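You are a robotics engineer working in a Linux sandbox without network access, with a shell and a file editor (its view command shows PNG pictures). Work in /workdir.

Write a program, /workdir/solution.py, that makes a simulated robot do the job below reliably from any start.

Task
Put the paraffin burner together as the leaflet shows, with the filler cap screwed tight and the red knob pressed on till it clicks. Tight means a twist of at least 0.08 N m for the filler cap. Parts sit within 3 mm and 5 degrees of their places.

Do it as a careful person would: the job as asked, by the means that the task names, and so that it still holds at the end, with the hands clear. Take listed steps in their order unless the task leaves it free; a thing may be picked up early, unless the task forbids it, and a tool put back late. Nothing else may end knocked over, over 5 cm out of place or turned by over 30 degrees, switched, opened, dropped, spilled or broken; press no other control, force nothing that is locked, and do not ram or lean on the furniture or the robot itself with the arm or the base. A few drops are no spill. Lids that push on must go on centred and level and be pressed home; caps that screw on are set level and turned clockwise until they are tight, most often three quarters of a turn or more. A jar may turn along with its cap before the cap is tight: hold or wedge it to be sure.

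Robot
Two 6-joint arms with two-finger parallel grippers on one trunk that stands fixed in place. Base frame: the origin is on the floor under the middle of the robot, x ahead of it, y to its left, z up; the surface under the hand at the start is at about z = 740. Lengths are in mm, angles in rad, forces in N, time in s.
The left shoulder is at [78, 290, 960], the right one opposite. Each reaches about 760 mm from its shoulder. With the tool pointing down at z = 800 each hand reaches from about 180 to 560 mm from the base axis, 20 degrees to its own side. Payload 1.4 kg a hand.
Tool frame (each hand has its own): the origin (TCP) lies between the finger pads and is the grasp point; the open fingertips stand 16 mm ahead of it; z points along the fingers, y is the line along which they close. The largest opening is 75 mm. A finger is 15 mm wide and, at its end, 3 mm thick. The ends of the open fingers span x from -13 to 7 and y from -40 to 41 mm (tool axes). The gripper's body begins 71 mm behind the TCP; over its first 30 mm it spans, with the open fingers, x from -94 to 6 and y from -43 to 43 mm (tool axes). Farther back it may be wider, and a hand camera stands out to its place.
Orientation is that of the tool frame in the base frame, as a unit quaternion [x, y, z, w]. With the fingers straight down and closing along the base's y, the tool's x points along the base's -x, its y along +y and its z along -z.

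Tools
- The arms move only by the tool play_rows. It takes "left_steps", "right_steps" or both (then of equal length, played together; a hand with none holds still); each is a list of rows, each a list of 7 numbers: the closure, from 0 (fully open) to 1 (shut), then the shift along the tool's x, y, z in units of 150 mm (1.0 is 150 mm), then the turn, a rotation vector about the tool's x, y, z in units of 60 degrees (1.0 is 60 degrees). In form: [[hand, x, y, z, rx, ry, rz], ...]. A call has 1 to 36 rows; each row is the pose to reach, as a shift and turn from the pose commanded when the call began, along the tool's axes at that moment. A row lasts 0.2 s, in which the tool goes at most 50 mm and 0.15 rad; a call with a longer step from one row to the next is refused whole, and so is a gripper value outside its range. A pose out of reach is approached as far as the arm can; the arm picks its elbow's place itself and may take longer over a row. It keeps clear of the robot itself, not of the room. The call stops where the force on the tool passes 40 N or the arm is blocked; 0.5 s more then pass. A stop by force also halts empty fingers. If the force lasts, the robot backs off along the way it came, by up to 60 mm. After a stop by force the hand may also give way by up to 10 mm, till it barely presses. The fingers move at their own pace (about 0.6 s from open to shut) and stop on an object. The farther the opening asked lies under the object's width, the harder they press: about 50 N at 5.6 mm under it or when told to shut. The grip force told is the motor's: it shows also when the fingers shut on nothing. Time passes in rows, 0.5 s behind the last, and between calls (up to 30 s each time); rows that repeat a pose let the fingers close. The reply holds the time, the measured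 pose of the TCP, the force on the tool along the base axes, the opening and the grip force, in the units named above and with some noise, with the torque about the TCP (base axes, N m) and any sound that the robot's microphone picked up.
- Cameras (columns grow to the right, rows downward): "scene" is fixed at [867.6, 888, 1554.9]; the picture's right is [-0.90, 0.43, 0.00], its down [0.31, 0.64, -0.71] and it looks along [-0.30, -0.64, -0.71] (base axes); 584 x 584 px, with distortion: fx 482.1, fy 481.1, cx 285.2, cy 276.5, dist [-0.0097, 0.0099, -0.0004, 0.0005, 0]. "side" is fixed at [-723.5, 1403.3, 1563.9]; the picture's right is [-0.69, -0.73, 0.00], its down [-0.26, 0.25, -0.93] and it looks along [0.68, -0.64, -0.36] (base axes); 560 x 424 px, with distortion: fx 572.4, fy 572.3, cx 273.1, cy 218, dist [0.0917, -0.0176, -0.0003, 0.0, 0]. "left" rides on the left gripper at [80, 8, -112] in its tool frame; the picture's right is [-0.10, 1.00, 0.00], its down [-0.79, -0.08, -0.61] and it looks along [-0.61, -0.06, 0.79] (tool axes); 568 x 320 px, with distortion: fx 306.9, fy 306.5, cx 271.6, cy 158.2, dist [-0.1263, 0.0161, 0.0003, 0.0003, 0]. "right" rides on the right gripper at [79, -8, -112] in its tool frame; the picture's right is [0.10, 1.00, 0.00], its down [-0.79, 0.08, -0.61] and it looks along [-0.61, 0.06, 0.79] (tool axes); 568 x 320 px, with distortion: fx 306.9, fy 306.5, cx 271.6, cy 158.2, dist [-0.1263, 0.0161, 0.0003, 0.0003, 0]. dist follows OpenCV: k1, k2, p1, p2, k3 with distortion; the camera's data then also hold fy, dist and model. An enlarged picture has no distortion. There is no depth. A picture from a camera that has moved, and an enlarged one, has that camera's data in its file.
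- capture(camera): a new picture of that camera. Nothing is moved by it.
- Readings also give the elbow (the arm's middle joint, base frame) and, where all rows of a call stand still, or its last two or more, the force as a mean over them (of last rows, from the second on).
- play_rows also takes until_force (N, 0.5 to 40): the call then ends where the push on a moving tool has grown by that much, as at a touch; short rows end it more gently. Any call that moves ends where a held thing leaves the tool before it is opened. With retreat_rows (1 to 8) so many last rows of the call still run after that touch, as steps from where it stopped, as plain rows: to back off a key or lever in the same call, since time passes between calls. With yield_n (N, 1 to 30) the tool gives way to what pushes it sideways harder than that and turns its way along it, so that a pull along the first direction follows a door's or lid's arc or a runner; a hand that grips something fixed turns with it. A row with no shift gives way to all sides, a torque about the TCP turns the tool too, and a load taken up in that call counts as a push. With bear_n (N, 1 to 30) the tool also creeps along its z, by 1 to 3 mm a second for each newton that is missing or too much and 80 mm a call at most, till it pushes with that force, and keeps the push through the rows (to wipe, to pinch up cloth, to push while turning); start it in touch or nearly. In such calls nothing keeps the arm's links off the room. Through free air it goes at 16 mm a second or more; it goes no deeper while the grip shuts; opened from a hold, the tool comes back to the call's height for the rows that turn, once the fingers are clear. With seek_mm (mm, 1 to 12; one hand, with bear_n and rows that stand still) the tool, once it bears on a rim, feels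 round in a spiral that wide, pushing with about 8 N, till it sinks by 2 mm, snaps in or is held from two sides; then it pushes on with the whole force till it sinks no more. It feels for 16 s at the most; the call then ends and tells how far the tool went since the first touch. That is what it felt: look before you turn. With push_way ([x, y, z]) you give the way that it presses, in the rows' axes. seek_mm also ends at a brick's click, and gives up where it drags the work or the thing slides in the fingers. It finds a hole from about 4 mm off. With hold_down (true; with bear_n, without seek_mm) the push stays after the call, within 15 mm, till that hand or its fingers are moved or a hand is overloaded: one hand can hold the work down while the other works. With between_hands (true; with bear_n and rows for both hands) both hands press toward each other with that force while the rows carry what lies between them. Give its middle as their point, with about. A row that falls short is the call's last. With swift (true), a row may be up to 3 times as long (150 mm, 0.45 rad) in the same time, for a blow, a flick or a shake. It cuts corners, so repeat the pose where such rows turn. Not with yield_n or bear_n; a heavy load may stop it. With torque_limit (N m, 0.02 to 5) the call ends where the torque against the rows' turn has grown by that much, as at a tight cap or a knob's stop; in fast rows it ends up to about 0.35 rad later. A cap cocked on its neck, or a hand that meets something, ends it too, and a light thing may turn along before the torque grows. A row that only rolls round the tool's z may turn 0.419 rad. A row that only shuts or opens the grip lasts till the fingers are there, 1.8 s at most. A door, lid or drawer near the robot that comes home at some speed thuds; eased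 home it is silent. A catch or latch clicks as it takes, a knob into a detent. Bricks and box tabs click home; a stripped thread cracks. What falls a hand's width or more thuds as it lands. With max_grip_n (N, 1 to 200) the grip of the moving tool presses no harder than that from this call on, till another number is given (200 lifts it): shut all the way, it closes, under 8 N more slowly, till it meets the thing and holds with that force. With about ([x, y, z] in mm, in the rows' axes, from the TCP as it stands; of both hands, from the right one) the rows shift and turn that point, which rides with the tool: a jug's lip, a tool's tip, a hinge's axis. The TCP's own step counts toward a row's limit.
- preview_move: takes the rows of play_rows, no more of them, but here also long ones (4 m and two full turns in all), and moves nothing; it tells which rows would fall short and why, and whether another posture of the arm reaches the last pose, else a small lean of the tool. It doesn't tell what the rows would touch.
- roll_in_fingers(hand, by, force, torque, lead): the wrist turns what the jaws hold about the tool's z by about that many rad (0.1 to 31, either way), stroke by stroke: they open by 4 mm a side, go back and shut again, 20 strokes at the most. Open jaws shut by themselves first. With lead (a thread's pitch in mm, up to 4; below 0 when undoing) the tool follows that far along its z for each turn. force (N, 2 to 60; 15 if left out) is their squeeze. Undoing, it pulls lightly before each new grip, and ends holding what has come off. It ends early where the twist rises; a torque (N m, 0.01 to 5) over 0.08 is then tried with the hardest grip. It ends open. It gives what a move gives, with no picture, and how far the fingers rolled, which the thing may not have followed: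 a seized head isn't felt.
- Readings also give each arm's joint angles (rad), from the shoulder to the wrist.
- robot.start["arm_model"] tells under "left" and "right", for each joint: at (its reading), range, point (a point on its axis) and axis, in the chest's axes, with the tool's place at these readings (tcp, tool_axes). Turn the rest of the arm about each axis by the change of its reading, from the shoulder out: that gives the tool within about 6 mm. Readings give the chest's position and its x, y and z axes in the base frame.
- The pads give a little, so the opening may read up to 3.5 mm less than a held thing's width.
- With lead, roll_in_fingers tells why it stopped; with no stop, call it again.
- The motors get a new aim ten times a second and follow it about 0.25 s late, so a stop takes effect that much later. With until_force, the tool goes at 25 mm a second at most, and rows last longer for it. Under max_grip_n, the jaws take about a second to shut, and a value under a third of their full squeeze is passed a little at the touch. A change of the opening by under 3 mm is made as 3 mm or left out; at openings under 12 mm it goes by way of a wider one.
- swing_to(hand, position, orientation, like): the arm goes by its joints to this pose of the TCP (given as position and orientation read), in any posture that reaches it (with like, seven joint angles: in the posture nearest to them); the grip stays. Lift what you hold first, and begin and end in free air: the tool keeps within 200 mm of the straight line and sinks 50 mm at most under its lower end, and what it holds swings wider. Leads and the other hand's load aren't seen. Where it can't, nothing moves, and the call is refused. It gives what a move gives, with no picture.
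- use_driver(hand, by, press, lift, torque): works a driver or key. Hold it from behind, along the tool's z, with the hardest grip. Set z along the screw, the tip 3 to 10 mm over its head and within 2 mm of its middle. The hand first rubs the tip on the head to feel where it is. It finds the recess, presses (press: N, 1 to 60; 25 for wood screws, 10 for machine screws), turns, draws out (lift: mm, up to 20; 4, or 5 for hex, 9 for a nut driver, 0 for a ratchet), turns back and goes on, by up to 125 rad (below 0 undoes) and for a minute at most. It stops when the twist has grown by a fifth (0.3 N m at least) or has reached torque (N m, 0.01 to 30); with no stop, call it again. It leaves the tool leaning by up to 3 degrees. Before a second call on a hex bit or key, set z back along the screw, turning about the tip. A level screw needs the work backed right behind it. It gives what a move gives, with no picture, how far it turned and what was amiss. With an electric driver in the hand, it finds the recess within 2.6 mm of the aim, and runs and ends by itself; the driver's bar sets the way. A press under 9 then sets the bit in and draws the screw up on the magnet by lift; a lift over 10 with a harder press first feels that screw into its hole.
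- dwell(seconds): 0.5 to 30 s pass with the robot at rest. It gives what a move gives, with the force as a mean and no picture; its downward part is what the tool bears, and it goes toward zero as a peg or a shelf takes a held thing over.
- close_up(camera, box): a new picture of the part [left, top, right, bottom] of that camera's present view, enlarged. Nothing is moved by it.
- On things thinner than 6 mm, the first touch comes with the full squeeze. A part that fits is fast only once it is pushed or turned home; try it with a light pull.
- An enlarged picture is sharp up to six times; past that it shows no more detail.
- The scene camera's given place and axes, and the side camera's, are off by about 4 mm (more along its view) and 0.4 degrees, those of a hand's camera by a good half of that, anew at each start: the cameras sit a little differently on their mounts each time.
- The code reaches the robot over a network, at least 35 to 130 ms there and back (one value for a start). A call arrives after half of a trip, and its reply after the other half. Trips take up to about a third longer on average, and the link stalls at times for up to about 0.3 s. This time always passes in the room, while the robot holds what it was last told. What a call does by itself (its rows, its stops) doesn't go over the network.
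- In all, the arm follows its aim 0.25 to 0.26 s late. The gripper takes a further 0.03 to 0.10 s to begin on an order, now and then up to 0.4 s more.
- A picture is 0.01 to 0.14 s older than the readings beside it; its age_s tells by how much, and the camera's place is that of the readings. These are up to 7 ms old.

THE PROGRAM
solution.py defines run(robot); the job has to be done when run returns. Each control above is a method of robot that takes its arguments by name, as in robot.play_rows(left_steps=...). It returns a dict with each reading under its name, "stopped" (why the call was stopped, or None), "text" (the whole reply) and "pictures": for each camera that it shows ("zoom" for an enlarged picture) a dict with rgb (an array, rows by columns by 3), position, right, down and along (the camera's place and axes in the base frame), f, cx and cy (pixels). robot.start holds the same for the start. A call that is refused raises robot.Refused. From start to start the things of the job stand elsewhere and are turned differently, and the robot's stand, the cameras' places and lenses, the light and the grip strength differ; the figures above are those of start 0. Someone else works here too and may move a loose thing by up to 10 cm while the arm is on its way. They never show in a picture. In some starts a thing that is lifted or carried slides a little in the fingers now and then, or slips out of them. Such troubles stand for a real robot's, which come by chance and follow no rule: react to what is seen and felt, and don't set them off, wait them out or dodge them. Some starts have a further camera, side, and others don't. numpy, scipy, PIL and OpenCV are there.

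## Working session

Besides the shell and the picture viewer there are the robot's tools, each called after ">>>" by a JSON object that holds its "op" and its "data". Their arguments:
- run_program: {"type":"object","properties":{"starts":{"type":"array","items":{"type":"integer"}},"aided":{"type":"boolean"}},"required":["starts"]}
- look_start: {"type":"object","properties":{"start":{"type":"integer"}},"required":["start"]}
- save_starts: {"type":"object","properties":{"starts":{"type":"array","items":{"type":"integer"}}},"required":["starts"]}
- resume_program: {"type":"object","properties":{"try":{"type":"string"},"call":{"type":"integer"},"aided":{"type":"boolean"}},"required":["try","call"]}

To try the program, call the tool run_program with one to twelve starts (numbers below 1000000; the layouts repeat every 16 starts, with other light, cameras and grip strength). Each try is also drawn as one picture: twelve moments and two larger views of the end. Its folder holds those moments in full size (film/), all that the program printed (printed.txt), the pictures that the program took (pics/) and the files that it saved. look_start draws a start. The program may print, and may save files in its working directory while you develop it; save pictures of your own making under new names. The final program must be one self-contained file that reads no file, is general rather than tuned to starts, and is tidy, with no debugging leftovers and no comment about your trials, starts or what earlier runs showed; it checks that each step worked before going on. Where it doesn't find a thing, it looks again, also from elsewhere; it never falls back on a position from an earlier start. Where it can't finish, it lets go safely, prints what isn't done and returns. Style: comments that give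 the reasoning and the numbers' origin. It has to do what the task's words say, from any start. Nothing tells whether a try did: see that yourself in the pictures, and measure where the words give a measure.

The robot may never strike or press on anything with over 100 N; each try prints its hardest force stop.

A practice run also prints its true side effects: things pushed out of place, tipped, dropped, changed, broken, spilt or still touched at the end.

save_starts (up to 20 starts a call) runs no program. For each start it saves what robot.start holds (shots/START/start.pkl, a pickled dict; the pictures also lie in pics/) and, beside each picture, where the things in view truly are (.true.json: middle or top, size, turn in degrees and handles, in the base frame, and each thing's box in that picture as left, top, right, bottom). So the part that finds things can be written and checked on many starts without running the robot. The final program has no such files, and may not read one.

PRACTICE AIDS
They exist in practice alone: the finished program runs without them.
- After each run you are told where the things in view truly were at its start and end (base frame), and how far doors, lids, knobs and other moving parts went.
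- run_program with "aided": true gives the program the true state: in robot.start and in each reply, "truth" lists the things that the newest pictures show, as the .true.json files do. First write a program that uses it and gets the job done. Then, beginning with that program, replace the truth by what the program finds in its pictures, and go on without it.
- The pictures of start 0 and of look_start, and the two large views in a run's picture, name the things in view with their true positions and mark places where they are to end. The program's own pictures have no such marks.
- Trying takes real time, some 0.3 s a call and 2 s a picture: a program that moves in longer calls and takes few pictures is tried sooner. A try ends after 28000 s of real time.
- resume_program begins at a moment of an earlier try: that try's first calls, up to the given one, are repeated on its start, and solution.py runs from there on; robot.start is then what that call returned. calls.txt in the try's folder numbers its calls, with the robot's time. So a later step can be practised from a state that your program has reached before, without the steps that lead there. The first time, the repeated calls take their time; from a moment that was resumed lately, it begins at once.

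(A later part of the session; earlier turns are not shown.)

```bash
cd /workdir && cat src/h_hands.py
```

```text
# ---------------------------------------------------------------- taking and setting down

class Hands(Lookout):
    """Choosing grips, picking parts up and setting them down."""
    DETOUR = 7.0      # the cost of handling a part twice
    SQUEEZE = 40.0    # N; with less, a push of 10 N beside the pads turns a part in them
    # N; the task gives up to about 25 for a push fit, and the joints' friction takes some.
    PUSHES = (0, 0, 0.5, 1, 2, 4, 7, 12, 18, 24, 30, 36)

    def placing(self, arm, part, hold, T, lift, opening, skip, any_turn=False):
        """The least risky way to have a part, held so, rest at T and be raised by lift: its cost and the part's pose."""
        if any_turn or part.round and abs(T[2, 2]) > 0.9:
            middle = apply(T, part.middle)
            turns = [about(middle, yawed(arm.bearing(middle) + swing - facing(T @ inv(hold)))) @ T for swing in SWINGS]
        else:
            turns = [T @ pose(R=yawed(np.radians(a))) for a in ((0, 180) if part.round else FINS)]
        best, body = (np.inf, None), hand_balls(opening)
        for P in turns:
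            G = P @ inv(hold)
            # Swung aside or leaning far, the hand sees less of the work and the wrist gives more.
            cost = 0.8 * wrap(facing(G) - arm.bearing(G[:3, 3])) ** 2 + (pitch_of(G) - 0.15) ** 2
            if cost < best[0] and -1.2 < pitch_of(G) < 1.45:       # beyond these, the hand's body or camera is in the table
                cost += self.room.risk(arm, [G, raised(G, lift)] + [backed(G, d) for d in (12, 25, 40, 55)], body, skip)
                best = min(best, (cost, P), key=lambda choice: choice[0])
        return best

    def seat(self, part):
        return self.tank.T @ pose(part.seat)

    def over(self, part):
        """How far above its seat a part passes 20 mm over what is round the seat."""
        solids = self.tank.shape.solids
        near = np.linalg.norm(solids[:, :2] - part.seat[:2], axis=1) - solids[:, 6] < part.corners[-1, 0] + 5
        return (solids[near, 2] + solids[near, 5]).max() + 20 - part.seat[2]

    def lift(self, part, T):
        """How far a part at T has to rise to be free of the table, the holder or the burner; the arm trails by up to 15 mm."""
        x, y, z = apply(inv(self.seat(part)), T[:3, 3])
        return max(self.over(part) - z, 25) if np.hypot(x, y) < 15 else 25 if part.slot is None else 60

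    def taking(self, arm, part, hold, T):
        part.T, now = T, part.T
        cost, P = self.placing(arm, part, hold, level(T), self.lift(part, T), part.opening, [])
        part.T = now
        return cost + (part.wariness("take", arm, hold) if T is now else 0), P

    def mounting(self, arm, part, hold):
        """A leaning hand counts against it once more: pressing down drives such a hand outward."""
        if part.fallen:       # it is stood up first, and then taken with a firmer grip
            return np.inf, None
        cost, P = self.placing(arm, part, hold, self.seat(part), self.over(part), part.ajar, [part])
        return cost + 3 * pitch_of(inv(hold)) ** 2 + part.wariness("mount", arm, hold), P

    def ways(self, part):
        """All pairs of an arm and a hold, and what it costs to mount a part with each."""
        ways = [(arm, hold) for arm in self.arms for hold in part.holds()]
        return ways, np.array([self.mounting(arm, part, hold)[0] for arm, hold in ways])

    def spots(self, part):
        """Free places on the table, among the things that stand on it and in easy reach of both arms."""
        points = lattice([500, 500, 0], 30) + [*AHEAD, self.calibration.table]
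        radius = part.size if part.fallen else part.corners[-1, 0]
        room = self.room.space(points + 20 * UP, part) - radius
        reach = np.array([np.linalg.norm(points[:, :2] - arm.chain.base[:2], axis=1) for arm in self.arms])
        scores = 1000 - np.abs(reach - 400).max(0) + 2 * np.minimum(room, 100)
        scores *= (room > 30) & (self.room.inland(points) > 10 + min(radius, 35))
        return [pose(points[k]) for k in peaks(scores, points, 60, 12)]

    def relays(self, part):
        """Poses to leave a part in, each after the cost of taking it anew there and mounting it; cheapest first.

        Close over the table a hand can turn a part by about 90 degrees. So one that has fallen may first have to be laid
        where it can be taken at about 50 degrees to its axis. A squat one can be let go of askew, and rocks the rest.
        """
        spots, fallen, part.fallen = self.spots(part), part.fallen, False
        ways, mounts = self.ways(part)
        good = [(*way, mount) for way, mount in zip(ways, mounts) if mount <= mounts.min() + 3]
        relays = [(self.DETOUR + min(self.taking(arm, part, hold, S)[0] + mount for arm, hold, mount in good), S) for S in spots]
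        part.fallen, squat = fallen, fallen and part.height < 50
        if squat:
            relays += [(cost + 16 * askew ** 2, S @ part.rest(askew)) for cost, S in relays for askew in (0.25, -0.25, 0.5, -0.5)]
        for S in (raised(S, 6) @ V for S in spots for V in spins(np.pi / 6, 3.0) if fallen):
            # Laying it down is the last resort. 6 mm up, the fingertips clear the table even round a leg.
            poses = [S @ part.rest(np.pi / 2 + askew) for askew in (0, 0.17)[:1 + squat]]
            again = min(self.taking(arm, part, part.slanted(pitch), poses[0])[0] for arm in self.arms for pitch in (-0.87, 0.98))
            relays += [(8 * self.DETOUR + again + 2 * k, P) for k, P in enumerate(poses)]
        return sorted(relays, key=lambda relay: relay[0])

    def plan(self, parts):
        """The handiest of some like parts, and the arm and hold to take it with: to its seat or to a better spot."""
        ways, mounts = self.ways(parts[0])
        takes = np.array([[self.taking(arm, part, hold, part.T)[0] for arm, hold in ways] for part in parts])
        n, k = np.unravel_index(np.argmin(takes + mounts), takes.shape)
        cost, part, way = takes[n, k] + mounts[k], parts[n], ways[k]
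        direct = cost # DBG
        if cost > min(takes.min() + mounts.min() + self.DETOUR, 30):
            nearest = parts[np.argmin(takes.min(1))]
            firsts = list(zip(takes[parts.index(nearest)], ways))
            firsts += [(self.taking(arm, nearest, hold, nearest.T)[0] + self.DETOUR, (arm, hold))
                       for arm in self.arms for hold in nearest.makeshifts()]
            firsts = sorted(firsts, key=lambda each: each[0])[:None if nearest.fallen else 6]
            for onward, S in self.relays(nearest):
                for first, (arm, hold) in firsts:
                    total = first + onward + (self.standing(arm, nearest, hold, S)[0] if first + onward < cost else 0)
                    if total < cost:
                        cost, part, way = total, nearest, (arm, hold)
        say("plan", part.name, cost, way[0].name, np.degrees(pitch_of(inv(way[1]))), 'direct' if cost == direct else 'relay', "takes", takes.min(), "mounts", mounts.min(), 'direct', direct)
        if cost == np.inf:
            pushed = part.slot is None and self.nudge(part)
            self.forget(part)       # even if not pushed, a new look may put it a few mm elsewhere
            raise (Trouble if pushed else DeadEnd)("no hand could take the %s where it was" % part.name)
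        return part, *way

    def shoves(self, part):
        """Shifts along the table that give a part more room or bring it into easier reach, each after its gain."""
        outline, middle = part.outline(part.T), apply(part.T, part.middle)

        def room(shift):
            return self.room.space(outline + shift, part).min()

        def merit(shift):
            return min(room(shift), 90) - 0.5 * min(abs(np.hypot(*(middle + shift - arm.chain.base)[:2]) - 380) for arm in self.arms)
        shifts = [np.r_[around(length, angle), 0] for length in (50, 100, 150) for angle in range(0, 360, 20)]
        return [(merit(shift) - merit(0), shift) for shift in shifts if merit(shift) > merit(0) and self.room.inland(middle + shift) > 30
                and min(map(room, np.linspace(0.1 * shift, shift, 10))) > min(room(0) - 1, 4)]

    def nudge(self, part):
        """Push a part that no hand can take toward open ground, with the shut fingertips; False if that can't be done."""
        middle, body, choices = apply(part.T, part.middle), hand_balls(0), []
        for (gain, shift), arm, swing, pitch in itertools.product(self.shoves(part), self.arms, (0, 0.6, -0.6), (0, 0.35, 0.7, 1.0)):
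            R = tool_axes(arm.bearing(middle) + swing, pitch)
            G = pose([*middle[:2], self.calibration.table + 6], R) @ pose([-5, 0, -16])      # the tips' lowest corner 6 mm up
            while (part.shape.distance(apply(inv(part.T) @ G, body[:, :3])) - body[:, 3]).min() < 8:
                G = pose(-4 * unit(shift)) @ G
            way = [pose(share * (shift + 10 * unit(shift))) @ G for share in np.linspace(0, 1, 5)]
            cost = self.room.risk(arm, [G, backed(G, 25), backed(G, 55)], body) + 3 * pitch - gain / 5
            if cost < np.inf:
                choices.append((cost + self.room.risk(arm, way + [backed(way[-1], 55)], body, [part]), arm, way))
        for cost, arm, way in sorted(choices, key=lambda choice: choice[0])[:3]:
            if cost < np.inf and self.travel(arm, backed(way[0], 55), 0):
                say("nudge", arm.name, cost, np.degrees(pitch_of(way[0])), (way[-1] - way[0])[:2, 3])
                arm.approach(backed(way[0], 20))
                arm.go(*way, lag=arm.trim, stride=4)
                self.back_off(arm, 55)
                part.T = way[-1] @ inv(way[0]) @ part.T
                return True
        return False

    def standing(self, arm, part, hold, S):
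        return self.placing(arm, part, hold, S, 25, part.opening, [part], any_turn=not lean_of(S))

    def back_off(self, arm, distance):
        """Draw a hand straight back, as far as its reach allows."""
        for T in (backed(arm.T, d) for d in np.arange(distance, 0, -10)):
            if arm.margin(T) > 0.01:
                return arm.go(T)

    def forget(self, thing):
        """Have a thing sought anew; a leg in the holder may have been moved alone or with it."""
        if thing is self.holder or thing in self.legs and thing.slot is not None:
            self.holder.lose(self.holder.T[:3, 3])
        if thing is not self.holder:
            thing.lose(thing.T[:3, 3])
            thing.slot = None
        for leg in self.legs:
            if self.holder.missing and leg.slot is not None:
                leg.T = None

    def moved_away(self, thing):
        self.forget(thing)
        return Trouble("the %s isn't where it was" % thing.name)

    def review(self, arm, part):
        """Make sure that what stood near a part still stands there, as far as it shows."""
        wide = self.look(arm)
        for thing in [self.holder] + self.parts:
            if thing.T is not None and thing is not part and not (thing in self.legs and thing.slot is not None):
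                others, wide.hiders = wide.hiders, {each: T for each, T in wide.hiders.items() if each is not thing}
                shown = len(wide.edges(thing.shape, thing.T, 4.0)[0]) / (len(wide.edges(thing.shape, thing.T, 4.0, True)[0]) + 1)
                clear = wide.unhidden(thing.outline(thing.T)).mean()
                wide.hiders = others
                if np.linalg.norm(thing.T[:3, 3] - part.T[:3, 3]) < 150 + thing.size and shown * clear > 0.75:
                    T = self.measure(arm, thing, thing.T, 20)
                    if T is None:
                        raise self.moved_away(thing)
                    self.found(thing, T)

    def close_in(self, arm, part, hold):
        """Bring the open fingers round a part by sight, from 55 mm off, and shut them."""
        part.snag("take", arm, hold)      # it is struck off again if all goes well
        for near in (False, True, True, True):
            seen = self.measure(arm, part, part.T, 5 if near else 10, hidden=part.T)
            if seen is not None:
                part.T = seen
            elif not near:
                raise self.moved_away(part)
            G = pose(apply(part.T, part.grip), level(part.T)[:3, :3]) @ pose(-part.grip) @ inv(hold)
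            say("grasp miss", twist_between(G, arm.T) * [1, 1, 1, 57, 57, 57])
            if not near:
                arm.approach(raised(G, 8))
            elif (np.abs(twist_between(G, arm.T)[:3]) < [2.5, 1.5, 2.5]).all():
                break
            arm.settle(G, 1.0)
        if part.fallen and part.shape is LEG:       # so thin that the fingertips have to skim the table
            arm.go(raised(G, -5), lag=arm.trim, stride=3)
        arm.fingers(0, max_grip_n=self.SQUEEZE)
        say("width", arm.width, arm.reply[arm.name + "_grasp_force"], twist_between(G, arm.T) * [1, 1, 1, 57, 57, 57])
        if not part.fills(arm.width):
            arm.fingers(part.opening)
            self.back_off(arm, 55)
            raise self.moved_away(part)
        part.snags.pop()

    def take(self, arm, part, hold):
        """Pick a part up."""
        seen = None
        self.park(self.room.other(arm))
        for swing in (0, 0.7, -0.7):
            if seen is None and self.face(arm, apply(part.T, part.grip), swing, 0.2, 220 + part.size, [part]):
                seen = self.measure(arm, part, part.T, 20, 0.3 if part.fallen else 0.06)
        if seen is None:
            raise self.moved_away(part)
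        part.T = seen
        self.review(arm, part)
        cost, P = self.taking(arm, part, hold, part.T)
        if cost == np.inf or not self.travel(arm, backed(P @ inv(hold), 55), part.opening):
            raise part.snag("take", arm, hold, "there is no way to the " + part.name)
        part.T = P
        self.close_in(arm, part, hold)
        # The pads centre the part and stand it square to themselves.
        hold, lift = inv(arm.T) @ part.T, self.lift(part, part.T)
        point = apply(hold, part.grip) * [1, 0, 1]
        R = rot(np.cross(hold[:3, 1], [0, np.sign(hold[1, 1]), 0])) @ hold[:3, :3]
        arm.load, arm.hold, part.T, part.slot = part, pose(point - R @ part.grip, R), None, None
        arm.go(raised(arm.T, lift), lag=arm.lag, stride=6.0)
        self.check_load(arm)

    def check_load(self, arm):
        """Give a part up for lost when the fingers have shut on nothing."""
        part = arm.load
        if part and not part.fills(arm.width):
            arm.load = None
            part.lose(arm.T[:3, 3])
            raise Trouble("the %s slipped out of the fingers" % part.name)

    def lower(self, arm, S, error, most):
        """Lower a held part along the upright through S till it is there or stuck; tells how far above S it stays.

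        error takes the readings to the truth; most gives the hardest push (N) at each height. The arm gives 4 to 12 mm
        for each newton, and not just downward. So each short step aims at the upright itself, and a push is laid on top
        of it, only where the part sticks, as what the joints give under a force straight down.
        """
        def height():
            self.check_load(arm)
            rel = inv(S) @ error @ arm.T @ arm.hold # DBG
            say('    at', rel[:3, 3], 'tilt', np.degrees(rel[:2, 2]), 'push', self.PUSHES[stuck], 'F', arm.force, 'dq', arm.lag * 1000, 'w', arm.width)
            return (error @ arm.T @ arm.hold - S)[2, 3]

        stuck = 0
        z = lowest = height()
        while z > 0.5 and stuck < len(self.PUSHES) and self.PUSHES[stuck] <= most(z):
            # Led round in a spiral, the joints and the rim stop sticking, and the part finds its way in from 4 mm off.
            # On a rim the step has to be short for that, or it would drive the foot outward.
            step = 0.5 if stuck > 1 and most(z) < 10 else min(10.0 if most(z) > 10 else 4.5, z + 2) + 3 * (stuck == 1)
            T = inv(error) @ raised(S, z - step) @ inv(arm.hold)
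            radii = np.interp(range(32), [0, 20, 32], [1.5, min(stuck + 2, 8), 0]) if stuck > 1 else []
            arm.go(*[pose([*around(r, 45 * k), 0]) @ T for k, r in enumerate(radii)], T,
                   lag=arm.trim + arm.yielding(self.PUSHES[stuck]), stride=8 if stuck else 3)
            z = height()
            stuck = stuck + 1 if lowest - z < 1 else max(stuck - (lowest - z > 0.7 * step), 0)
            lowest = min(lowest, z)
        return z

    def let_go(self, arm):
        """Ease off, open and draw back; tells where the part was left."""
        part, P = arm.load, arm.T @ arm.hold
        arm.go(arm.T)
        arm.fingers(part.ajar)
        arm.load = None
        self.back_off(arm, 55)
        return P

    def set_down(self, arm, spots, dearest=np.inf):
        """Stand what a hand holds on the best of some spots, given with the costs that follow; False if none will do."""
        part, other = arm.load, self.room.other(arm)
        choices = [(onward + cost, P) for onward, S in spots if onward < dearest
                   for cost, P in [self.standing(arm, part, arm.hold, S)] if onward + cost < dearest]
        for cost, S in sorted(choices, key=lambda choice: choice[0]):
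            say("set down at", S[:2, 3], cost, dearest, np.degrees([np.arctan2(-S[2, 0], S[2, 2]), pitch_of(S @ inv(arm.hold)), wrap(facing(S @ inv(arm.hold)) - arm.bearing(S[:3, 3]))]).round())
            if self.travel(arm, raised(S, 30) @ inv(arm.hold)):
                self.check_load(arm)
                self.face(other, apply(arm.T @ arm.hold, part.middle), 0, 0.6, 300)
                self.sight_load(arm, part)
                arm.approach(raised(S, 16) @ inv(arm.hold))
                arm.settle(raised(S, 8) @ inv(arm.hold), 1.0)
                # The table's height is known to about 3 mm.
                self.lower(arm, raised(S, -4), np.eye(4), lambda z: 2 * (z > 7))
                self.found(part, level(self.let_go(arm)))
                return True
        return False

    def find_load(self, views, part, tool, hold, reach):
        """A held part's pose in views, given the tool's and the last known hold; it may have slid or turned since."""
        cov = spread([3, 1.5, 3], [0.7, 3], 0.01 if part.round else 1.0, part.grip)
        fit = locate(views, part.shape, tool @ hold, reach, cov)
        if fit.support < 0.4 * part.crisp:
            turns = [about(part.grip, rot(a * hold[1, :3])) for a in np.arange(-0.7, 0.71, 0.035)]
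            cov = spread([10, 1.5, 10], [0.7, 20], 0.01 if part.round else 1.0, part.grip)
            turned = locate(views, part.shape, tool @ hold, np.maximum(reach, [16, 0, 16]), cov, turns, 1.3, 6)
            fit = turned if turned.support > max(1.25 * fit.support, 0.32 * part.crisp) else fit
        return fit

    def sight_load(self, arm, part):
        """Measure how a part lies in the fingers: by the hand's own camera, and for its lean by the other's too."""
        P = arm.T @ arm.hold
        views = [self.look(each, part.outline(P), 16, [part]) for each in (arm, self.room.other(arm))]
        own = self.find_load(views[:1], part, arm.T, arm.hold, [8, 2, 8])
        far = locate(views[1:], part.shape, own.T, 16, spread(10, 2, 0.01 if part.round else 1.0, part.grip), grain=1.4)
        if far.support > 0.3 * part.crisp:
            views[1].T = pose(apply(own.T, part.grip) - apply(far.T, part.grip)) @ views[1].T
            own = refine(views, part.shape, own.T, own.T, spread([3, 1.5, 3], [0.7, 3], 0.01 if part.round else 1.0, part.grip))
        note("load " + part.name, views, [(part.shape, own.T)], own.support, own.count, far.support, twist_between(P, own.T) * [1, 1, 1, 57, 57, 57])
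        if own.support > 0.3 * part.crisp:
            arm.hold = inv(arm.T) @ own.T
```

```bash
cd /workdir && cat src/i_job.py; cat exp/dbg.py exp/e13.py exp/e14.py
```

```text
# ---------------------------------------------------------------- the job

class Job(Hands):
    """Putting the parts onto the tank: one hand brings a part, the other one watches from the side."""

    def check_tank(self, arm, swing=0.0):
        """Measure the tank anew: it is light, and someone may have moved it."""
        burner = [self.tank] + [part for part in self.parts if part.placed]
        for each, aside in ((arm, 0), (arm, 0.6), (arm, -0.6), (self.room.other(arm), 0)):
            if self.face(each, apply(self.tank.T, [0, 0, 60]), swing + aside, 0.5, 330, burner) and self.sight_tank(each):
                return
        raise Trouble("the tank doesn't show")

    def anchored(self, arm, points, pivot, turn=0.0, least=60):
        """A view of these points, its camera placed by the tank in it; what the arm reads wrong then drops out."""
        view = self.look(arm, points, 12, [self.tank])
        # On fewer than 450 edge points the fit can be some mm off, so a wider picture helps out.
        scant = len(view.edges(self.tank.shape, self.tank.T, 2.0)[0]) < 450
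        views = [view] + ([self.look(arm, self.tank.outline(self.tank.T), 12, [self.tank])] if scant else [])
        fit = locate(views, self.tank.shape, self.tank.T, 12, spread(2.5, 0.3, 0.5 + 57 * turn, pivot), spins(0.03, turn), 1.0)
        DBG['anchor'] = DBG.get('anchor', [])[-3:] + [fit.support, fit.count * (-1 if scant else 1), apply(fit.T, pivot) - apply(self.tank.T, pivot)]
        if fit.support < 0.25 or fit.count < least * len(views):
            note("no tank", views, [(self.tank.shape, fit.T)], *DBG['anchor'][-3:])
            return None
        view.error = self.tank.T @ inv(fit.T)
        view.T, view.hiders[self.tank] = view.error @ view.T, self.tank.T
        return view

    def mouth(self, part):
        """The point just over where a part has to go in."""
        return apply(self.tank.T, [*part.seat[:2], part.mouth + 4])

    def sight(self, arm, part, reach):
        """See a held part against the tank from two sides; gives what takes its pose as read to the true one."""
        self.check_load(arm)
        other, pivot, radius = self.room.other(arm), np.r_[part.seat[:2], part.mouth], part.corners[-1, 0] + 6
        below = apply(self.tank.T, [pivot + [*around(radius, a), z] for a in (0, 90, 180, 270) for z in (0, -25)])
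        points = np.vstack([part.outline(arm.T @ arm.hold), below])
        views = own, _ = [self.anchored(each, points, pivot) for each in (arm, other)]
        if not own:
            # A hand that leans far looks over the tank; the other one then has to see both sides.
            self.sight_load(arm, part)
            swing = wrap(facing(other.T) - other.bearing(self.mouth(part)))
            if self.face(other, self.mouth(part), -0.8 * np.sign(swing), 0.5, 230):
                views.append(self.anchored(other, points, pivot))
        views = [view for view in views if view]
        if not views:
            raise Trouble("the tank isn't where it was")
        for view in views:
            view.hiders.pop(part)
        tool = own.error @ arm.T if own else arm.T
        fit = self.find_load(views, part, tool, arm.hold, [reach, 2 if own else reach, reach])
        rel = inv(self.tank.T) @ fit.T # DBG
        note('sight ' + part.name, views, [(self.tank.shape, self.tank.T), (part.shape, fit.T)], *DBG['anchor'], '| part', fit.support, fit.count, 'dhold', twist_between(arm.hold, inv(tool) @ fit.T) * [1, 1, 1, 57, 57, 57])
        say('    off', rel[:3, 3] - pivot, 'tilt', np.degrees(rel[:2, 2]), 'sd', np.sqrt(np.diag(fit.cov)) * [1, 1, 1, 57, 57, 57] if fit.count else None)
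        if fit.support < 0.25 * part.crisp:
            raise Trouble("the %s doesn't show in the fingers" % part.name)
        arm.hold = inv(tool) @ fit.T if own else arm.hold
        return fit.T @ inv(arm.T @ arm.hold)

    def align(self, arm, part, S):
        """Bring a held part upright and right over the mouth of its seat; gives the error of the readings there."""
        H, planned = raised(S, part.mouth - part.seat[2] + 6), arm.hold
        error = self.sight(arm, part, 10)
        if np.linalg.norm(twist_between(planned, arm.hold)[3:]) > 0.12:
            raise Trouble("the %s has turned in the fingers" % part.name)
        arm.approach(inv(error) @ raised(H, 8) @ inv(arm.hold))
        for _ in range(3):
            arm.settle(inv(error) @ H @ inv(arm.hold), 0.7)
            expected, error = error @ arm.T @ arm.hold, self.sight(arm, part, 5)
            miss = twist_between(expected, error @ arm.T @ arm.hold)
            # The tightest fits, wick and collar, are still led in from 1 mm off.
            if np.hypot(*miss[:2]) < 1.0 and np.linalg.norm(miss[3:6 - part.round]) < 0.02:
                break
        arm.settle(inv(error) @ raised(H, -2) @ inv(arm.hold), 0.5)
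        return error

    def insert(self, arm, part, S, error):
        """Lower an aligned part into its seat and press it home; False if it won't go."""
        if part.shape is KNOB:
            # Its spring begins right in the mouth. Pushed hard, the arm reads too low, so only the click tells.
            self.lower(arm, S, error, lambda z: 1)
            T = arm.T
            for push in self.PUSHES[5:]:
                if not arm.clicked:
                    arm.go(T, lag=arm.yielding(push), stride=6)
                    self.check_load(arm)
                    say('    press', push, (inv(S) @ error @ arm.T @ arm.hold)[:3, 3], arm.force)
            return arm.clicked
        thread = 5.0 if part.shape is CAP else 0      # the cap stops where its thread begins
        home, depth = raised(S, thread), part.mouth - part.seat[2] - thread
        for aside, nearly in ((1.0, 2.5), (1.5, 1.5), (np.inf, 1.0)):
            # A part that still stands on the rim is never forced; one that is nearly home needs no more than a nudge.
            if self.lower(arm, home, error, lambda z: 7 if z > depth - 4 else 24 if z > nearly else 1) > 3:
                return False
            # It may have slid in the fingers instead of going in, and the play of stacked parts adds up to nearly 3 mm.
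            error = self.sight(arm, part, 6)
            x, y, z = (inv(home) @ error @ arm.T @ arm.hold)[:3, 3]
            if z < 2.0 and np.hypot(x, y) < aside:
                return True
            if z < 2.0:
                arm.settle(inv(error) @ raised(home, 3) @ inv(arm.hold), 0.7)
        return False

    def mount(self, arm, part):
        """Put the part in a hand onto the burner."""
        other = self.room.other(arm)
        self.check_tank(other)
        cost, S = self.mounting(arm, part, arm.hold)
        if cost == np.inf or not self.travel(arm, raised(S, self.over(part)) @ inv(arm.hold)):
            raise part.snag("mount", arm, arm.hold, "there is no way to bring the %s to its place" % part.name)
        self.check_load(arm)
        # The other camera tells most when it looks square to this one's heading.
        swing = wrap(facing(arm.T) - other.chain.side * np.pi / 2 - other.bearing(self.mouth(part)))
        self.face(other, self.mouth(part), np.clip(swing, -0.6, 0.6), 0.5, 230)
        hover, arm.clicked = arm.T, False
        try:
            if not self.insert(arm, part, S, self.align(arm, part, S)):
                raise Trouble("the %s won't go into its place" % part.name)
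        except Trouble as trouble:
            arm.go(raised(arm.T, hover[2, 3] - arm.T[2, 3]), stride=6.0)
            raise part.snag("mount", arm, arm.hold, trouble)
        self.let_go(arm)
        part.T, part.placed = self.seat(part), True

    def stroke(self, part):
        """The arm and the poses for the longest clockwise stroke on the cap; best with the hand upright and the elbow bent."""
        swings, body, choices = np.radians(np.arange(120, -121, -10)), hand_balls(part.opening), []
        for arm in self.arms:
            for pitch in PITCHES:
                poses = [pinch(apply(part.T, part.grip), arm.bearing(part.T[:3, 3]) + swing, pitch, False) for swing in swings]
                clear = [self.room.risk(arm, [G, backed(G, 25), backed(G, 55)], body) < 14 for G in poses]
                for elbow in (BENT, 0):
                    free = [ok and arm.joints(G)[2] > elbow for ok, G in zip(clear, poses)]
                    merit = 8 * elbow - 10 * abs(pitch) - part.wariness("take", arm, inv(poses[0]))
                    spans = np.split(np.arange(len(free)), np.flatnonzero(np.diff(free)) + 1)
                    choices += [(merit + len(s), arm, poses[s[0]:s[-1] + 1]) for s in spans if free[s[0]] and len(s) > 3]
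        if not choices:
            raise Trouble("there is no room to turn the filler cap")
        return max(choices, key=lambda choice: choice[0])[1:]

    def screw(self, part):
        """Turn the cap clockwise, 10 degrees at a time, till it is tight; tells how many steps that took.

        The joints' friction is as large as the 0.08 N m that are asked, so the twist reading has to pass 0.2. Or the
        other hand sees the tank turn along: that takes a twist of 0.2 or more, as the tank has to drag the arm with it.
        """
        self.check_tank(max(self.arms, key=lambda arm: np.linalg.norm(arm.T[:3, 3] - self.seat(part)[:3, 3])))
        part.T, part.missing = raised(self.seat(part), 3), False      # halfway down the thread
        arm, poses = self.stroke(part)
        other, hold = self.room.other(arm), inv(pinch(part.grip, 0, pitch_of(poses[0]), False))
        say("screw", arm.name, np.degrees(pitch_of(poses[0])), len(poses))
        if not self.travel(arm, backed(poses[0], 55), part.opening):
            raise part.snag("take", arm, hold, "there is no way to the filler cap")
        for distance in (400, 520, 640):
            self.face(other, apply(self.tank.T, [0, 0, 60]), 0, 0.5, distance, [self.tank])
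            if self.room.gaps(arm, [arm.joints(G) for G in poses], arm.body())[-1].min() > 15:
                break
        else:
            self.park(other)
        part.T = raised(poses[0] @ hold, 2)
        self.close_in(arm, part, hold)
        centre = apply(part.T, part.grip)
        centre[2] = apply(self.seat(part), part.grip)[2] + 2
        poses = [pinch(centre, facing(G), pitch_of(G), False) for G in poses]
        points, pivot = self.tank.outline(self.tank.T), [0, 0, 60]
        start, twists = self.anchored(other, points, pivot, least=350), [0.0] * 3

        def tight(G):
            arm.go(G, lag=arm.yielding(4))
            twists.append(arm.reply[arm.name + "_moment"][2])
            say('  turn', len(twists), arm.T[:3, 3] - G[:3, 3], 'M', arm.reply[arm.name + '_moment'], 'F', arm.force, 'dq', arm.lag * 1000, 'w', arm.width)
            if not part.fills(arm.width):
                raise Trouble("the fingers came off the filler cap")
            if start and np.mean(twists[-2:]) > 0.1:      # running free, it reads about 0.05
                now = self.anchored(other, points, pivot, 0.2, 350)
                say('     tank turned', now and np.degrees(heading_of((now.error @ inv(start.error))[:, 0])), DBG['anchor'][-3:])
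                if now and heading_of((now.error @ inv(start.error))[:, 0]) > 0.035:
                    return True
            # The thread has just over two turns, so after 100 steps the pads have long been slipping on a tight cap.
            return min(twists[-2:]) > 0.2 or np.mean(twists[-4:]) > 0.2 or len(twists) > 100

        try:
            while not any(tight(G) for G in poses[1:]):
                arm.go(arm.T)
                arm.fingers(part.ajar)
                arm.go(*[raised(G, 3) for G in poses[::-1]], lag=arm.trim)
                arm.settle(raised(poses[0], 1.5), 1.5)
                arm.fingers(0)
        finally:
            arm.go(arm.T)
            arm.fingers(part.opening)
            self.back_off(arm, 55)
            self.check_tank(other)
            part.T = self.seat(part)
        return len(twists) - 3

    def inspect(self, part):
        """Where a part lies that was let go of on its seat, as both hands see it; None if it doesn't show."""
        S = part.T = self.seat(part)
        points = np.vstack([part.outline(raised(S, height)) for height in (-15, 10)])
        views = [view for view in (self.anchored(arm, points, part.seat) for arm in self.arms) if view]
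        for view in views:
            view.hiders.pop(part)
        leans, spin = [pose(R=rot(w)) for w in lattice([0.14, 0.14, 0], 0.07)], 0.01 if part.round else 1
        fit = locate(views, part.shape, S, [3, 3, 8], spread([2, 2, 8], 2, spin))
        if fit.support < 0.35 * part.crisp:
            askew = locate(views, part.shape, raised(S, 10), [8, 8, 22], spread([5, 5, 15], 8, spin), leans, 1.3, 6)
            fit = askew if askew.support > 1.2 * fit.support else fit
        rel = inv(S) @ fit.T # DBG
        if views: note('after ' + part.name, views, [(self.tank.shape, self.tank.T), (part.shape, fit.T)], fit.support, fit.count, rel[:3, 3], np.degrees(rel[:2, 2]), *DBG['anchor'])
        say('TRUTH', truth_rel(self.robot, part))
        return fit.T if fit.support > 0.3 * part.crisp else None

    def finish(self, part):
        """Check that a part is down on its seat, which leaves it under 3 mm of play; a doubt gets a second look.

        A quarter turn of the cap is 0.6 mm. If it stands higher than that, it is tried once more.
        """
        highest = 0.6 if part.shape is CAP and self.screw(part) > 8 else 2.2
        near, far = sorted(self.arms, key=lambda arm: np.linalg.norm(arm.T[:3, 3] - apply(self.seat(part), part.grip)))
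        for looks in ([(near, 0)], [(far, 0.3 * far.chain.side), (near, -0.5 * near.chain.side)]):
            for look in looks:
                self.check_tank(*look)
            T = self.inspect(part)
            miss = np.zeros(6) if T is None else twist_between(self.seat(part), T)
            home = miss[2] < highest and np.hypot(*miss[:2]) < 3.5 and np.hypot(*miss[3:5]) < np.radians(4)
            if home and T is not None:
                break
        if not home:
            part.T, part.placed = T, part.shape is CAP
            raise Trouble("the %s isn't home" % part.name)
        # Only the parts in the middle have more play than the pictures have error.
        self.tank.shape += part.shape.at(*part.seat + miss[:3] * [1, 1, 0] * (not part.seat[:2].any()))
        part.T, part.done = None, True

    def step(self, part):
        """One move toward having a part in its place."""
        if part.placed:
            return self.finish(part)
        for arm in self.arms:
            self.check_load(arm)
            if arm.load:
                direct = self.mounting(arm, part, arm.hold)[0]
                if direct < self.ways(part)[1].min() + self.DETOUR + 3 or not self.set_down(arm, self.relays(part), direct):
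                    self.mount(arm, part)
                return
        if part.T is None or any(thing.last is not None for thing in self.room.things):
            for arm in self.arms:
                self.back_off(arm, self.calibration.table + 200 - arm.T[2, 3])
            self.search()
        like = [each for each in self.parts if each.shape is part.shape and each.T is not None]
        if not like:
            raise DeadEnd("the %s is nowhere to be seen" % part.name)
        source, arm, hold = self.plan([part] if part in like and part.slot is None else like)
        for name in ("T", "slot", "missing", "last", "leans", "fallen"):       # any leg will do for any socket
            vars(source)[name], vars(part)[name] = vars(part)[name], vars(source)[name]
        self.take(arm, part, hold)

    def assemble(self):
        """The parts in order; if one can't be put in place, those after it are left where they are."""
        self.calibrate()
        self.search()
        for part in self.parts:
            if part is self.legs[0]:
                # The far legs first, so that no hand has to reach over one.
                base = min((arm.chain.base for arm in self.arms), key=lambda base: np.linalg.norm(base - self.tank.T[:3, 3]))
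                seats = sorted((leg.seat for leg in self.legs), key=lambda seat: -np.linalg.norm(apply(self.tank.T, seat) - base))
                for leg, seat in zip(self.legs, seats):
                    leg.seat = seat
            troubles = 0
            for _ in range(30):
                try:
                    self.step(part)
                except Trouble as trouble:
                    troubles += trouble.weight
                    print("At the %s: %s." % (part.name, trouble))
                    say("TROUBLE", part.name, trouble)
                if part.done or troubles > 10:
                    break
            if not part.done:
                return

    def withdraw(self):
        """Stand down whatever is still held and take the hands away."""
        for arm in self.arms:
            try:
                if arm.load:
                    self.set_down(arm, [(0, S) for S in self.spots(arm.load)])
                self.park(arm)
            except (Trouble, self.robot.Refused) as trouble:
                print("On leaving: %s." % trouble)


def run(robot):
    job = Job(robot)
    try:
        job.assemble()
    except (Trouble, robot.Refused) as trouble:
        print("Given up: %s." % trouble)
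    job.withdraw()
    left = [part.name for part in job.parts if not part.done]
    print("Not in place: %s." % ", ".join(left) if left else "The burner is put together.")


# ---- dev only
import pickle, time
np.set_printoptions(precision=2, suppress=True, linewidth=200)
LOG = open('log.txt', 'w')
DBG = dict(n=0, t0=time.time(), robot=None, notes=[])
def say(*a):
    print('[%5.0f|%4.0f %4.0f]' % (DBG.get('time', 0), time.time() - DBG['t0'], time.process_time()), *[np.round(x, 2) if isinstance(x, (float, np.floating)) else x for x in a], flush=True, file=LOG)
def note(tag, views, items, *rest):
    DBG['n'] += 1
    say('#%d' % DBG['n'], tag, *rest)
    ims = []
    for view in views:
        im = (255 * (view.rgb[:, :, ::-1] / 255.) ** .7).astype(np.uint8)
        im[view.free == 0] = im[view.free == 0] // 2 + np.array([40, 0, 0], np.uint8)
        im = cv2.resize(im, None, fx=1.5, fy=1.5, interpolation=cv2.INTER_CUBIC)
        saved = view.hiders
        for k, (shape, T) in enumerate(items):
            view.hiders = {t: P for t, P in saved.items() if t.shape is not shape}
            for u, v in (view.edges(shape, T, 2.0)[1] + .5) * 1.5 - .5:
                cv2.circle(im, (int(round(u * 4)), int(round(v * 4))), 3, [(255, 0, 255), (0, 255, 255), (255, 255, 0)][k % 3], -1, cv2.LINE_AA, 2)
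        view.hiders = saved
        ims.append(im[::-1, ::-1] if im.shape[0] < im.shape[1] else im)
    im = np.ascontiguousarray(np.hstack(ims))
    cv2.putText(im, '%d %s' % (DBG['n'], tag), (5, 20), 0, .6, (0, 0, 255), 2)
    cv2.imwrite('n%03d.jpg' % DBG['n'], im, [cv2.IMWRITE_JPEG_QUALITY, 88])
    rec = dict(tag=tag, items=[(vars(s), T) for s, T in items], rest=rest,
               views=[dict(T=v.T, q=getattr(v, 'readings', None), arm=getattr(getattr(v, 'arm', None), 'name', None), f=v.f, c=v.c, rgb=cv2.imencode('.png', v.rgb)[1], free=cv2.imencode('.png', v.free)[1], hiders=[(t.name, vars(t.shape), P) for t, P in v.hiders.items()]) for v in views])
    pickle.dump(rec, open('n%03d.pkl' % DBG['n'], 'wb'))
_read = Arm.read
def _logged(self, reply):
    _read(self, reply)
    DBG['time'] = reply['time']
    if time.time() - DBG['t0'] > 14000 and not DBG.get('over'):
        DBG['over'] = True
        raise SystemExit('dev time limit')
    if 'truth' in reply: DBG['truth'] = reply['truth']
    extra = [l for l in reply['text'].split('\n') if l and not l.startswith(('left_', 'right_', 'time', 'chest', 'left joints', 'right joints'))]
    if extra and reply['time'] > 0: say('  REPLY', self.name, extra)
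Arm.read = _logged
NAMES = {'knob': 'wick knob', 'filler cap': 'filler cap', 'wick': 'burner wick', 'collar': 'burner collar', 'narrow tube': 'narrow flame tube', 'wide tube': 'wide flame tube', 'jacket': 'burner jacket', 'spreader': 'flame spreader', 'leg': 'burner leg', 'pot stand': 'pot stand', 'tank': 'paraffin burner tank', 'leg holder': 'leg holder'}
def tpose(t): return pose([t["centre"][0], t["centre"][1], t["foot_top_z"][0]], yawed(np.radians(t["yaw"] + (30 if "tank" in t["name"] or "stand" in t["name"] else 0))))
def from_truth(job, truth):
    left = list(truth)
    for thing in job.room.things:
        for t in left:
            if t['name'] == NAMES.get(thing.name):
                thing.T = tpose(t); left.remove(t); break
def truth_now(robot):
    r = robot.capture(camera='scene')
    return r.get('truth', [])
def truth_rel(robot, part):
    if 'truth' not in robot.start: return None
    tr = truth_now(robot); K = [tpose(t) for t in tr if 'tank' in t['name']]
    if not K: return None
    c = [(apply(inv(K[0]), [t['centre'][0], t['centre'][1], t['foot_top_z'][0]]) - part.seat, t.get('tilt')) for t in tr if t['name'] == NAMES[part.name]]
    return min(c, key=lambda p: np.linalg.norm(p[0]), default=None), 'tank', K[0][:2, 3], round(np.degrees(heading_of(K[0][:, 0])))

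_run = run
def run(robot):
    import cProfile, pstats, resource
    prof = cProfile.Profile()
    try:
        prof.runcall(_run, robot) if PROFILE else _run(robot)
    finally:
        say('END rss', resource.getrusage(resource.RUSAGE_SELF).ru_maxrss // 1024)
        pickle.dump(DBG.get('sightings'), open('sightings.pkl', 'wb'))
        if PROFILE: prof.dump_stats('prof.out')
PROFILE = False

# practice only: let parts fall on purpose, then run the recovery till they stand again
def run(robot):
    job = Job(robot); seed = int(robot.start['left_position'][0] * 10 + robot.start['left_position'][1] * 100); rng = np.random.default_rng(abs(seed))
    job.calibrate()
    job.search()
    def tr(part): return [(t['centre'], t['tilt']) for arm in ('scene',) for t in robot.capture(camera=arm).get('truth', []) if t['name'] == NAMES[part.name] and t['centre'][2] != 819][:3]
    parts = [p for p in job.parts if p.name in WHICH] if WHICH else job.parts[:10]
    for part in parts:
        say('=====', part.name)
        try:
            if part.T is None: continue
            p, arm, hold = job.plan([part]); job.take(arm, part, hold)
            lean = rng.choice(np.radians(RESTS[part.shape])) if part.round else 0
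            part.fallen = True; spots = job.spots(part)[:6]; part.fallen = False
            for k in rng.permutation(len(spots)):
                S = spots[k]; tip = (rng.uniform(.9, 1.5) if lean < 1.6 else rng.uniform(1.5, 2.0)) * (1 if pitch_of(inv(arm.hold)) < .1 else -1) * part.round
                pitch = np.clip(pitch_of(inv(arm.hold)) + tip, -1.35, 1.35)
                G = pinch(S[:3, 3] + UP * (110 if abs(pitch) > 1 else 75), arm.bearing(S[:3, 3]) + rng.choice([-1, 1]) * (1.6 if pitch < 0 else .5), pitch, False)
                if arm.margin(G) > .03 and job.room.gaps(arm, [arm.joints(G)], arm.body(), alone=True).min() > 15 and job.travel(arm, G): break
            arm.fingers(part.opening); arm.load = None; part.lose(arm.T[:3, 3]); robot.dwell(seconds=3)
            say('DROPPED', part.name, tr(part))
        except Trouble as e:
            say('SETUP FAILED', e)
        troubles = 0
        while troubles < 3 and (part.T is None or part.fallen):
            try:
                if part.T is None and not any(a.load for a in job.arms):
                    for arm in job.arms: job.back_off(arm, job.calibration.table + 200 - arm.T[2, 3])
                    job.search()
                    say('FOUND', None if part.T is None else (apply(part.T, part.middle), np.degrees(lean_of(part.T))), tr(part))
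                    if part.T is None: troubles = 9
                else:
                    job.step(part)
                    if not any(a.load for a in job.arms): say('LEFT', tr(part))
            except Trouble as e:
                say('TROUBLE', part.name, e, tr(part)); troubles += 1 + 2 * ('no hand' in str(e))
        say('RESULT', part.name, 'ok' if troubles < 3 else 'FAILED', tr(part))
        part.missing = False
        for arm in job.arms:
            if arm.load: arm.fingers(OPEN); arm.load = None
WHICH = ['leg']

# practice only: legs alone, watching the holder
def run(robot):
    job = Job(robot)
    job.calibrate()
    job.search()
    def tr(tag, arm):
        t = robot.capture(camera='scene').get('truth', []) + robot.capture(camera=arm.name).get('truth', [])
        h = [(x['centre'], x['yaw'], x.get('tilt')) for x in t if x['name'] == 'leg holder'][:1]
        l = sorted([(x['centre'], x.get('tilt')) for x in t if x['name'] == 'burner leg'], key=lambda x: np.linalg.norm(arm.T[:3, 3] - x[0]))[:1]
        say('HOLDER', tag, h, 'leg', l, 'tool', arm.T[:3, 3], np.degrees(pitch_of(arm.T)))
    play = Arm.play
    state = dict(n=0)
    def logged(self, commands, **o):
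        if 'max_grip_n' in o: tr('before', self); state['n'] = 3; state['arm'] = self
        ok = play(self, commands, **o)
        if state['n'] and state['arm'] is self: tr(['', 'travel', 'lift', 'grip'][state['n']], self); state['n'] -= 1
        return ok
    Arm.play = logged
    job.parts = job.legs
    job.calibrate = lambda: None
    search = job.search
    job.assemble()
```

```bash
cd /workdir && nproc && cat exp/fake.py | head -80; awk 'length > 132 {print FILENAME": "FNR": "length}' solution.py
```

```text
2
# kinematic dry run on the saved layouts: no vision, no contact
import sys, pickle, time, glob
src=''.join(open(f).read() for f in sorted(glob.glob('/workdir/src/*.py')))
exec(compile(src,'lib','exec'),globals())
np.set_printoptions(precision=1,suppress=True,linewidth=200)
DBG={}; OUT=[]; VERB=len(sys.argv)>2
def say(*a):
    if VERB and not a[0].startswith((' ','grasp','width')): print(*[round(float(x),1) if isinstance(x,float) else x for x in a],flush=True)
    if a[0]=='TROUBLE' and sum('!' in o for o in OUT[-6:])>2 and 'no hand' in str(a[2]): raise SystemExit
    if a[0]=='plan': OUT.append('\n  %-11s %4.1f %s%3.0f %s'%(a[1],a[2],a[3][0],a[4],'' if a[5]=='direct' else '(direct %.0f)'%a[-1]))
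    if a[0]=='set down at': OUT.append(' ->%s%s'%(a[1].round().astype(int),a[4].astype(int)))
    if a[0]=='screw': OUT.append(' screw %s%.0f/%d'%(a[1][0],a[2],a[3]))
    if a[0]=='TROUBLE': OUT.append(' !%s'%a[2])
def note(*a): pass
NAMES = {'knob': 'wick knob', 'filler cap': 'filler cap', 'wick': 'burner wick', 'collar': 'burner collar', 'narrow tube': 'narrow flame tube', 'wide tube': 'wide flame tube', 'jacket': 'burner jacket', 'spreader': 'flame spreader', 'leg': 'burner leg', 'pot stand': 'pot stand', 'tank': 'paraffin burner tank', 'leg holder': 'leg holder'}
def tpose(t): return pose([t["centre"][0], t["centre"][1], t["foot_top_z"][0]], yawed(np.radians(t["yaw"] + (30 if "tank" in t["name"] or "stand" in t["name"] else 0))))
class Robot:
    Refused=type('R',(Exception,),{})
    def __init__(s,n):
        s.start=pickle.load(open(f'/workdir/shots/{n}/start.pkl','rb')); s.r=dict(s.start); s.ch={'left':Chain(1),'right':Chain(-1)}; s.t=0
        s.q={k:np.delete(s.start[k+'_joint angles'],2) for k in s.ch}; s.grab={'left':0,'right':0}
    def out(s,k):
        s.r[k+'_joint angles']=np.insert(s.q[k],2,0); s.r[k+'_position']=s.ch[k].tool(s.q[k])[:3,3]; s.r['text']='snap'; s.r[k+'_moment']=[0,0,0.3 if s.t>1e9 else 0]; return dict(s.r)
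    def play_rows(s,**kw):
        k='left' if 'left_steps' in kw else 'right'; row=np.array(kw[k+'_steps'][-1]); s.t+=.2*len(kw[k+'_steps'])+.6
        s.q[k]=s.ch[k].joints(moved(s.ch[k].tool(s.q[k]),row[1:]*np.repeat([150,np.pi/3],3)))
        s.r[k+'_width']=max(75*(1-row[0]),s.grab[k] if row[0]==1 else 0); return s.out(k)
    def swing_to(s,hand,**kw): return s.out(hand)
rng=np.random.default_rng(1)
class Fake(Job):
    def look(s,*a,**k): return None
    def calibrate(s): s.tank.T=s.true['paraffin burner tank']; s.tank.missing=False; s.room.claim(s.tank.outline(s.tank.T)); [s.park(a) for a in s.arms]
    def sight_tank(s,arm): return True
    def search(s):
        if s.leaflet.T is not None: raise SystemExit
        for t in [s.holder]+s.parts:
            if t.missing: s.found(t,s.true[NAMES[t.name]])
        c=s.tank.T[:3,3]; h=heading_of(c)-0.22
        for r in range(800,1000,10):
            s.leaflet.T=pose([*(around(r,np.degrees(h))),740],yawed(h-np.pi/2))
            if all(LEAFLET.distance(apply(inv(s.leaflet.T),t.outline(t.T))).min()>35 for t in [s.tank,s.holder]+s.parts if t.T is not None): break
    def measure(s,arm,thing,T,reach,turn=0,hidden=None): s.robot.grab[arm.name]=thing.width; return pose(np.r_[rng.normal(0,.7,2),0])@T
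    def review(s,*a): pass
    def travel(s,arm,goal,opening=None,polite=True):
        ok=Job.travel(s,arm,goal,opening,polite)
        if not ok and VERB:
            names=['fence','floor','trunk']+[t.name for t in s.room.things if t.T is not None]+['own','other']
            body=arm.body() if opening is None else np.vstack([arm.body(),arm.body(opening)])
            print('NOWAY',arm.name,'margin %.2f'%arm.margin(goal),goal[:3,3],'other at',s.room.other(arm).T[:3,3])
            for tag,q in (('from',arm.q),('to',arm.joints(goal))):
                g=s.room.gaps(arm,[q],body)[:,0]; print('   ',tag,[(n,round(x)) for n,x in zip(names,g) if x<45])
        return ok
    def face(s,arm,point,*a):
        ok=Job.face(s,arm,point,*a)
        if not ok: OUT.append(' NOFACE'); VERB and print('NOFACE',arm.name,point,a[:3])
        elif VERB and a[2] in (230,400): print('   face',arm.name,'swing %.1f pitch %.1f d %.0f'%(wrap(facing(arm.T)-arm.bearing(point)),pitch_of(arm.T),np.linalg.norm(arm.camera(arm.readings)[:3,3]-point)),'wanted %.1f'%a[0],'angle to other %.0f'%np.degrees(wrap(facing(arm.T)-facing(s.room.other(arm).T))))
        return ok
    def sight_load(s,*a): pass
    def sight(s,*a): return np.eye(4)
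    def anchored(s,*a,**k): return None
    def inspect(s,part): return s.seat(part)
    def take(s,arm,part,hold):
        Job.take(s,arm,part,hold); g=apply(arm.hold,part.grip); arm.hold=pose(g+rng.normal(0,1.5,3)*[1,0,1])@pose(R=rot([0,rng.normal(0,.02),0]))@pose(-g)@arm.hold
L=pickle.load(open('/workdir/layouts.pkl','rb'))
for n in map(int,sys.argv[1].split(',')):
    t0=time.time(); job=Fake(Robot(n)); job.true={t['name']:tpose(t) for t in L[n]}; OUT.clear()
    lg=[np.array(t['centre']) for t in L[n] if 'leg' in t['name'] and 'hold' not in t['name']]
    if 'leg holder' not in job.true and lg: job.true['leg holder']=pose([*np.mean(lg,0)[:2],740],yawed(heading_of(lg[-1]-lg[0])))
    _p=print
    if not VERB: print=lambda *a:None
    try: job.assemble(); job.withdraw()
    except SystemExit: pass
    print=_p
    print('== layout',n,'done' if job.parts[-1].done else 'FAILED','cpu %.0f s, robot %.0f s'%(time.time()-t0,job.robot.t),' |'.join(' '.join(l.split()) for l in ''.join(OUT).split('\n')),flush=True)
solution.py: 1625: 133
solution.py: 1627: 137
solution.py: 1633: 133
```

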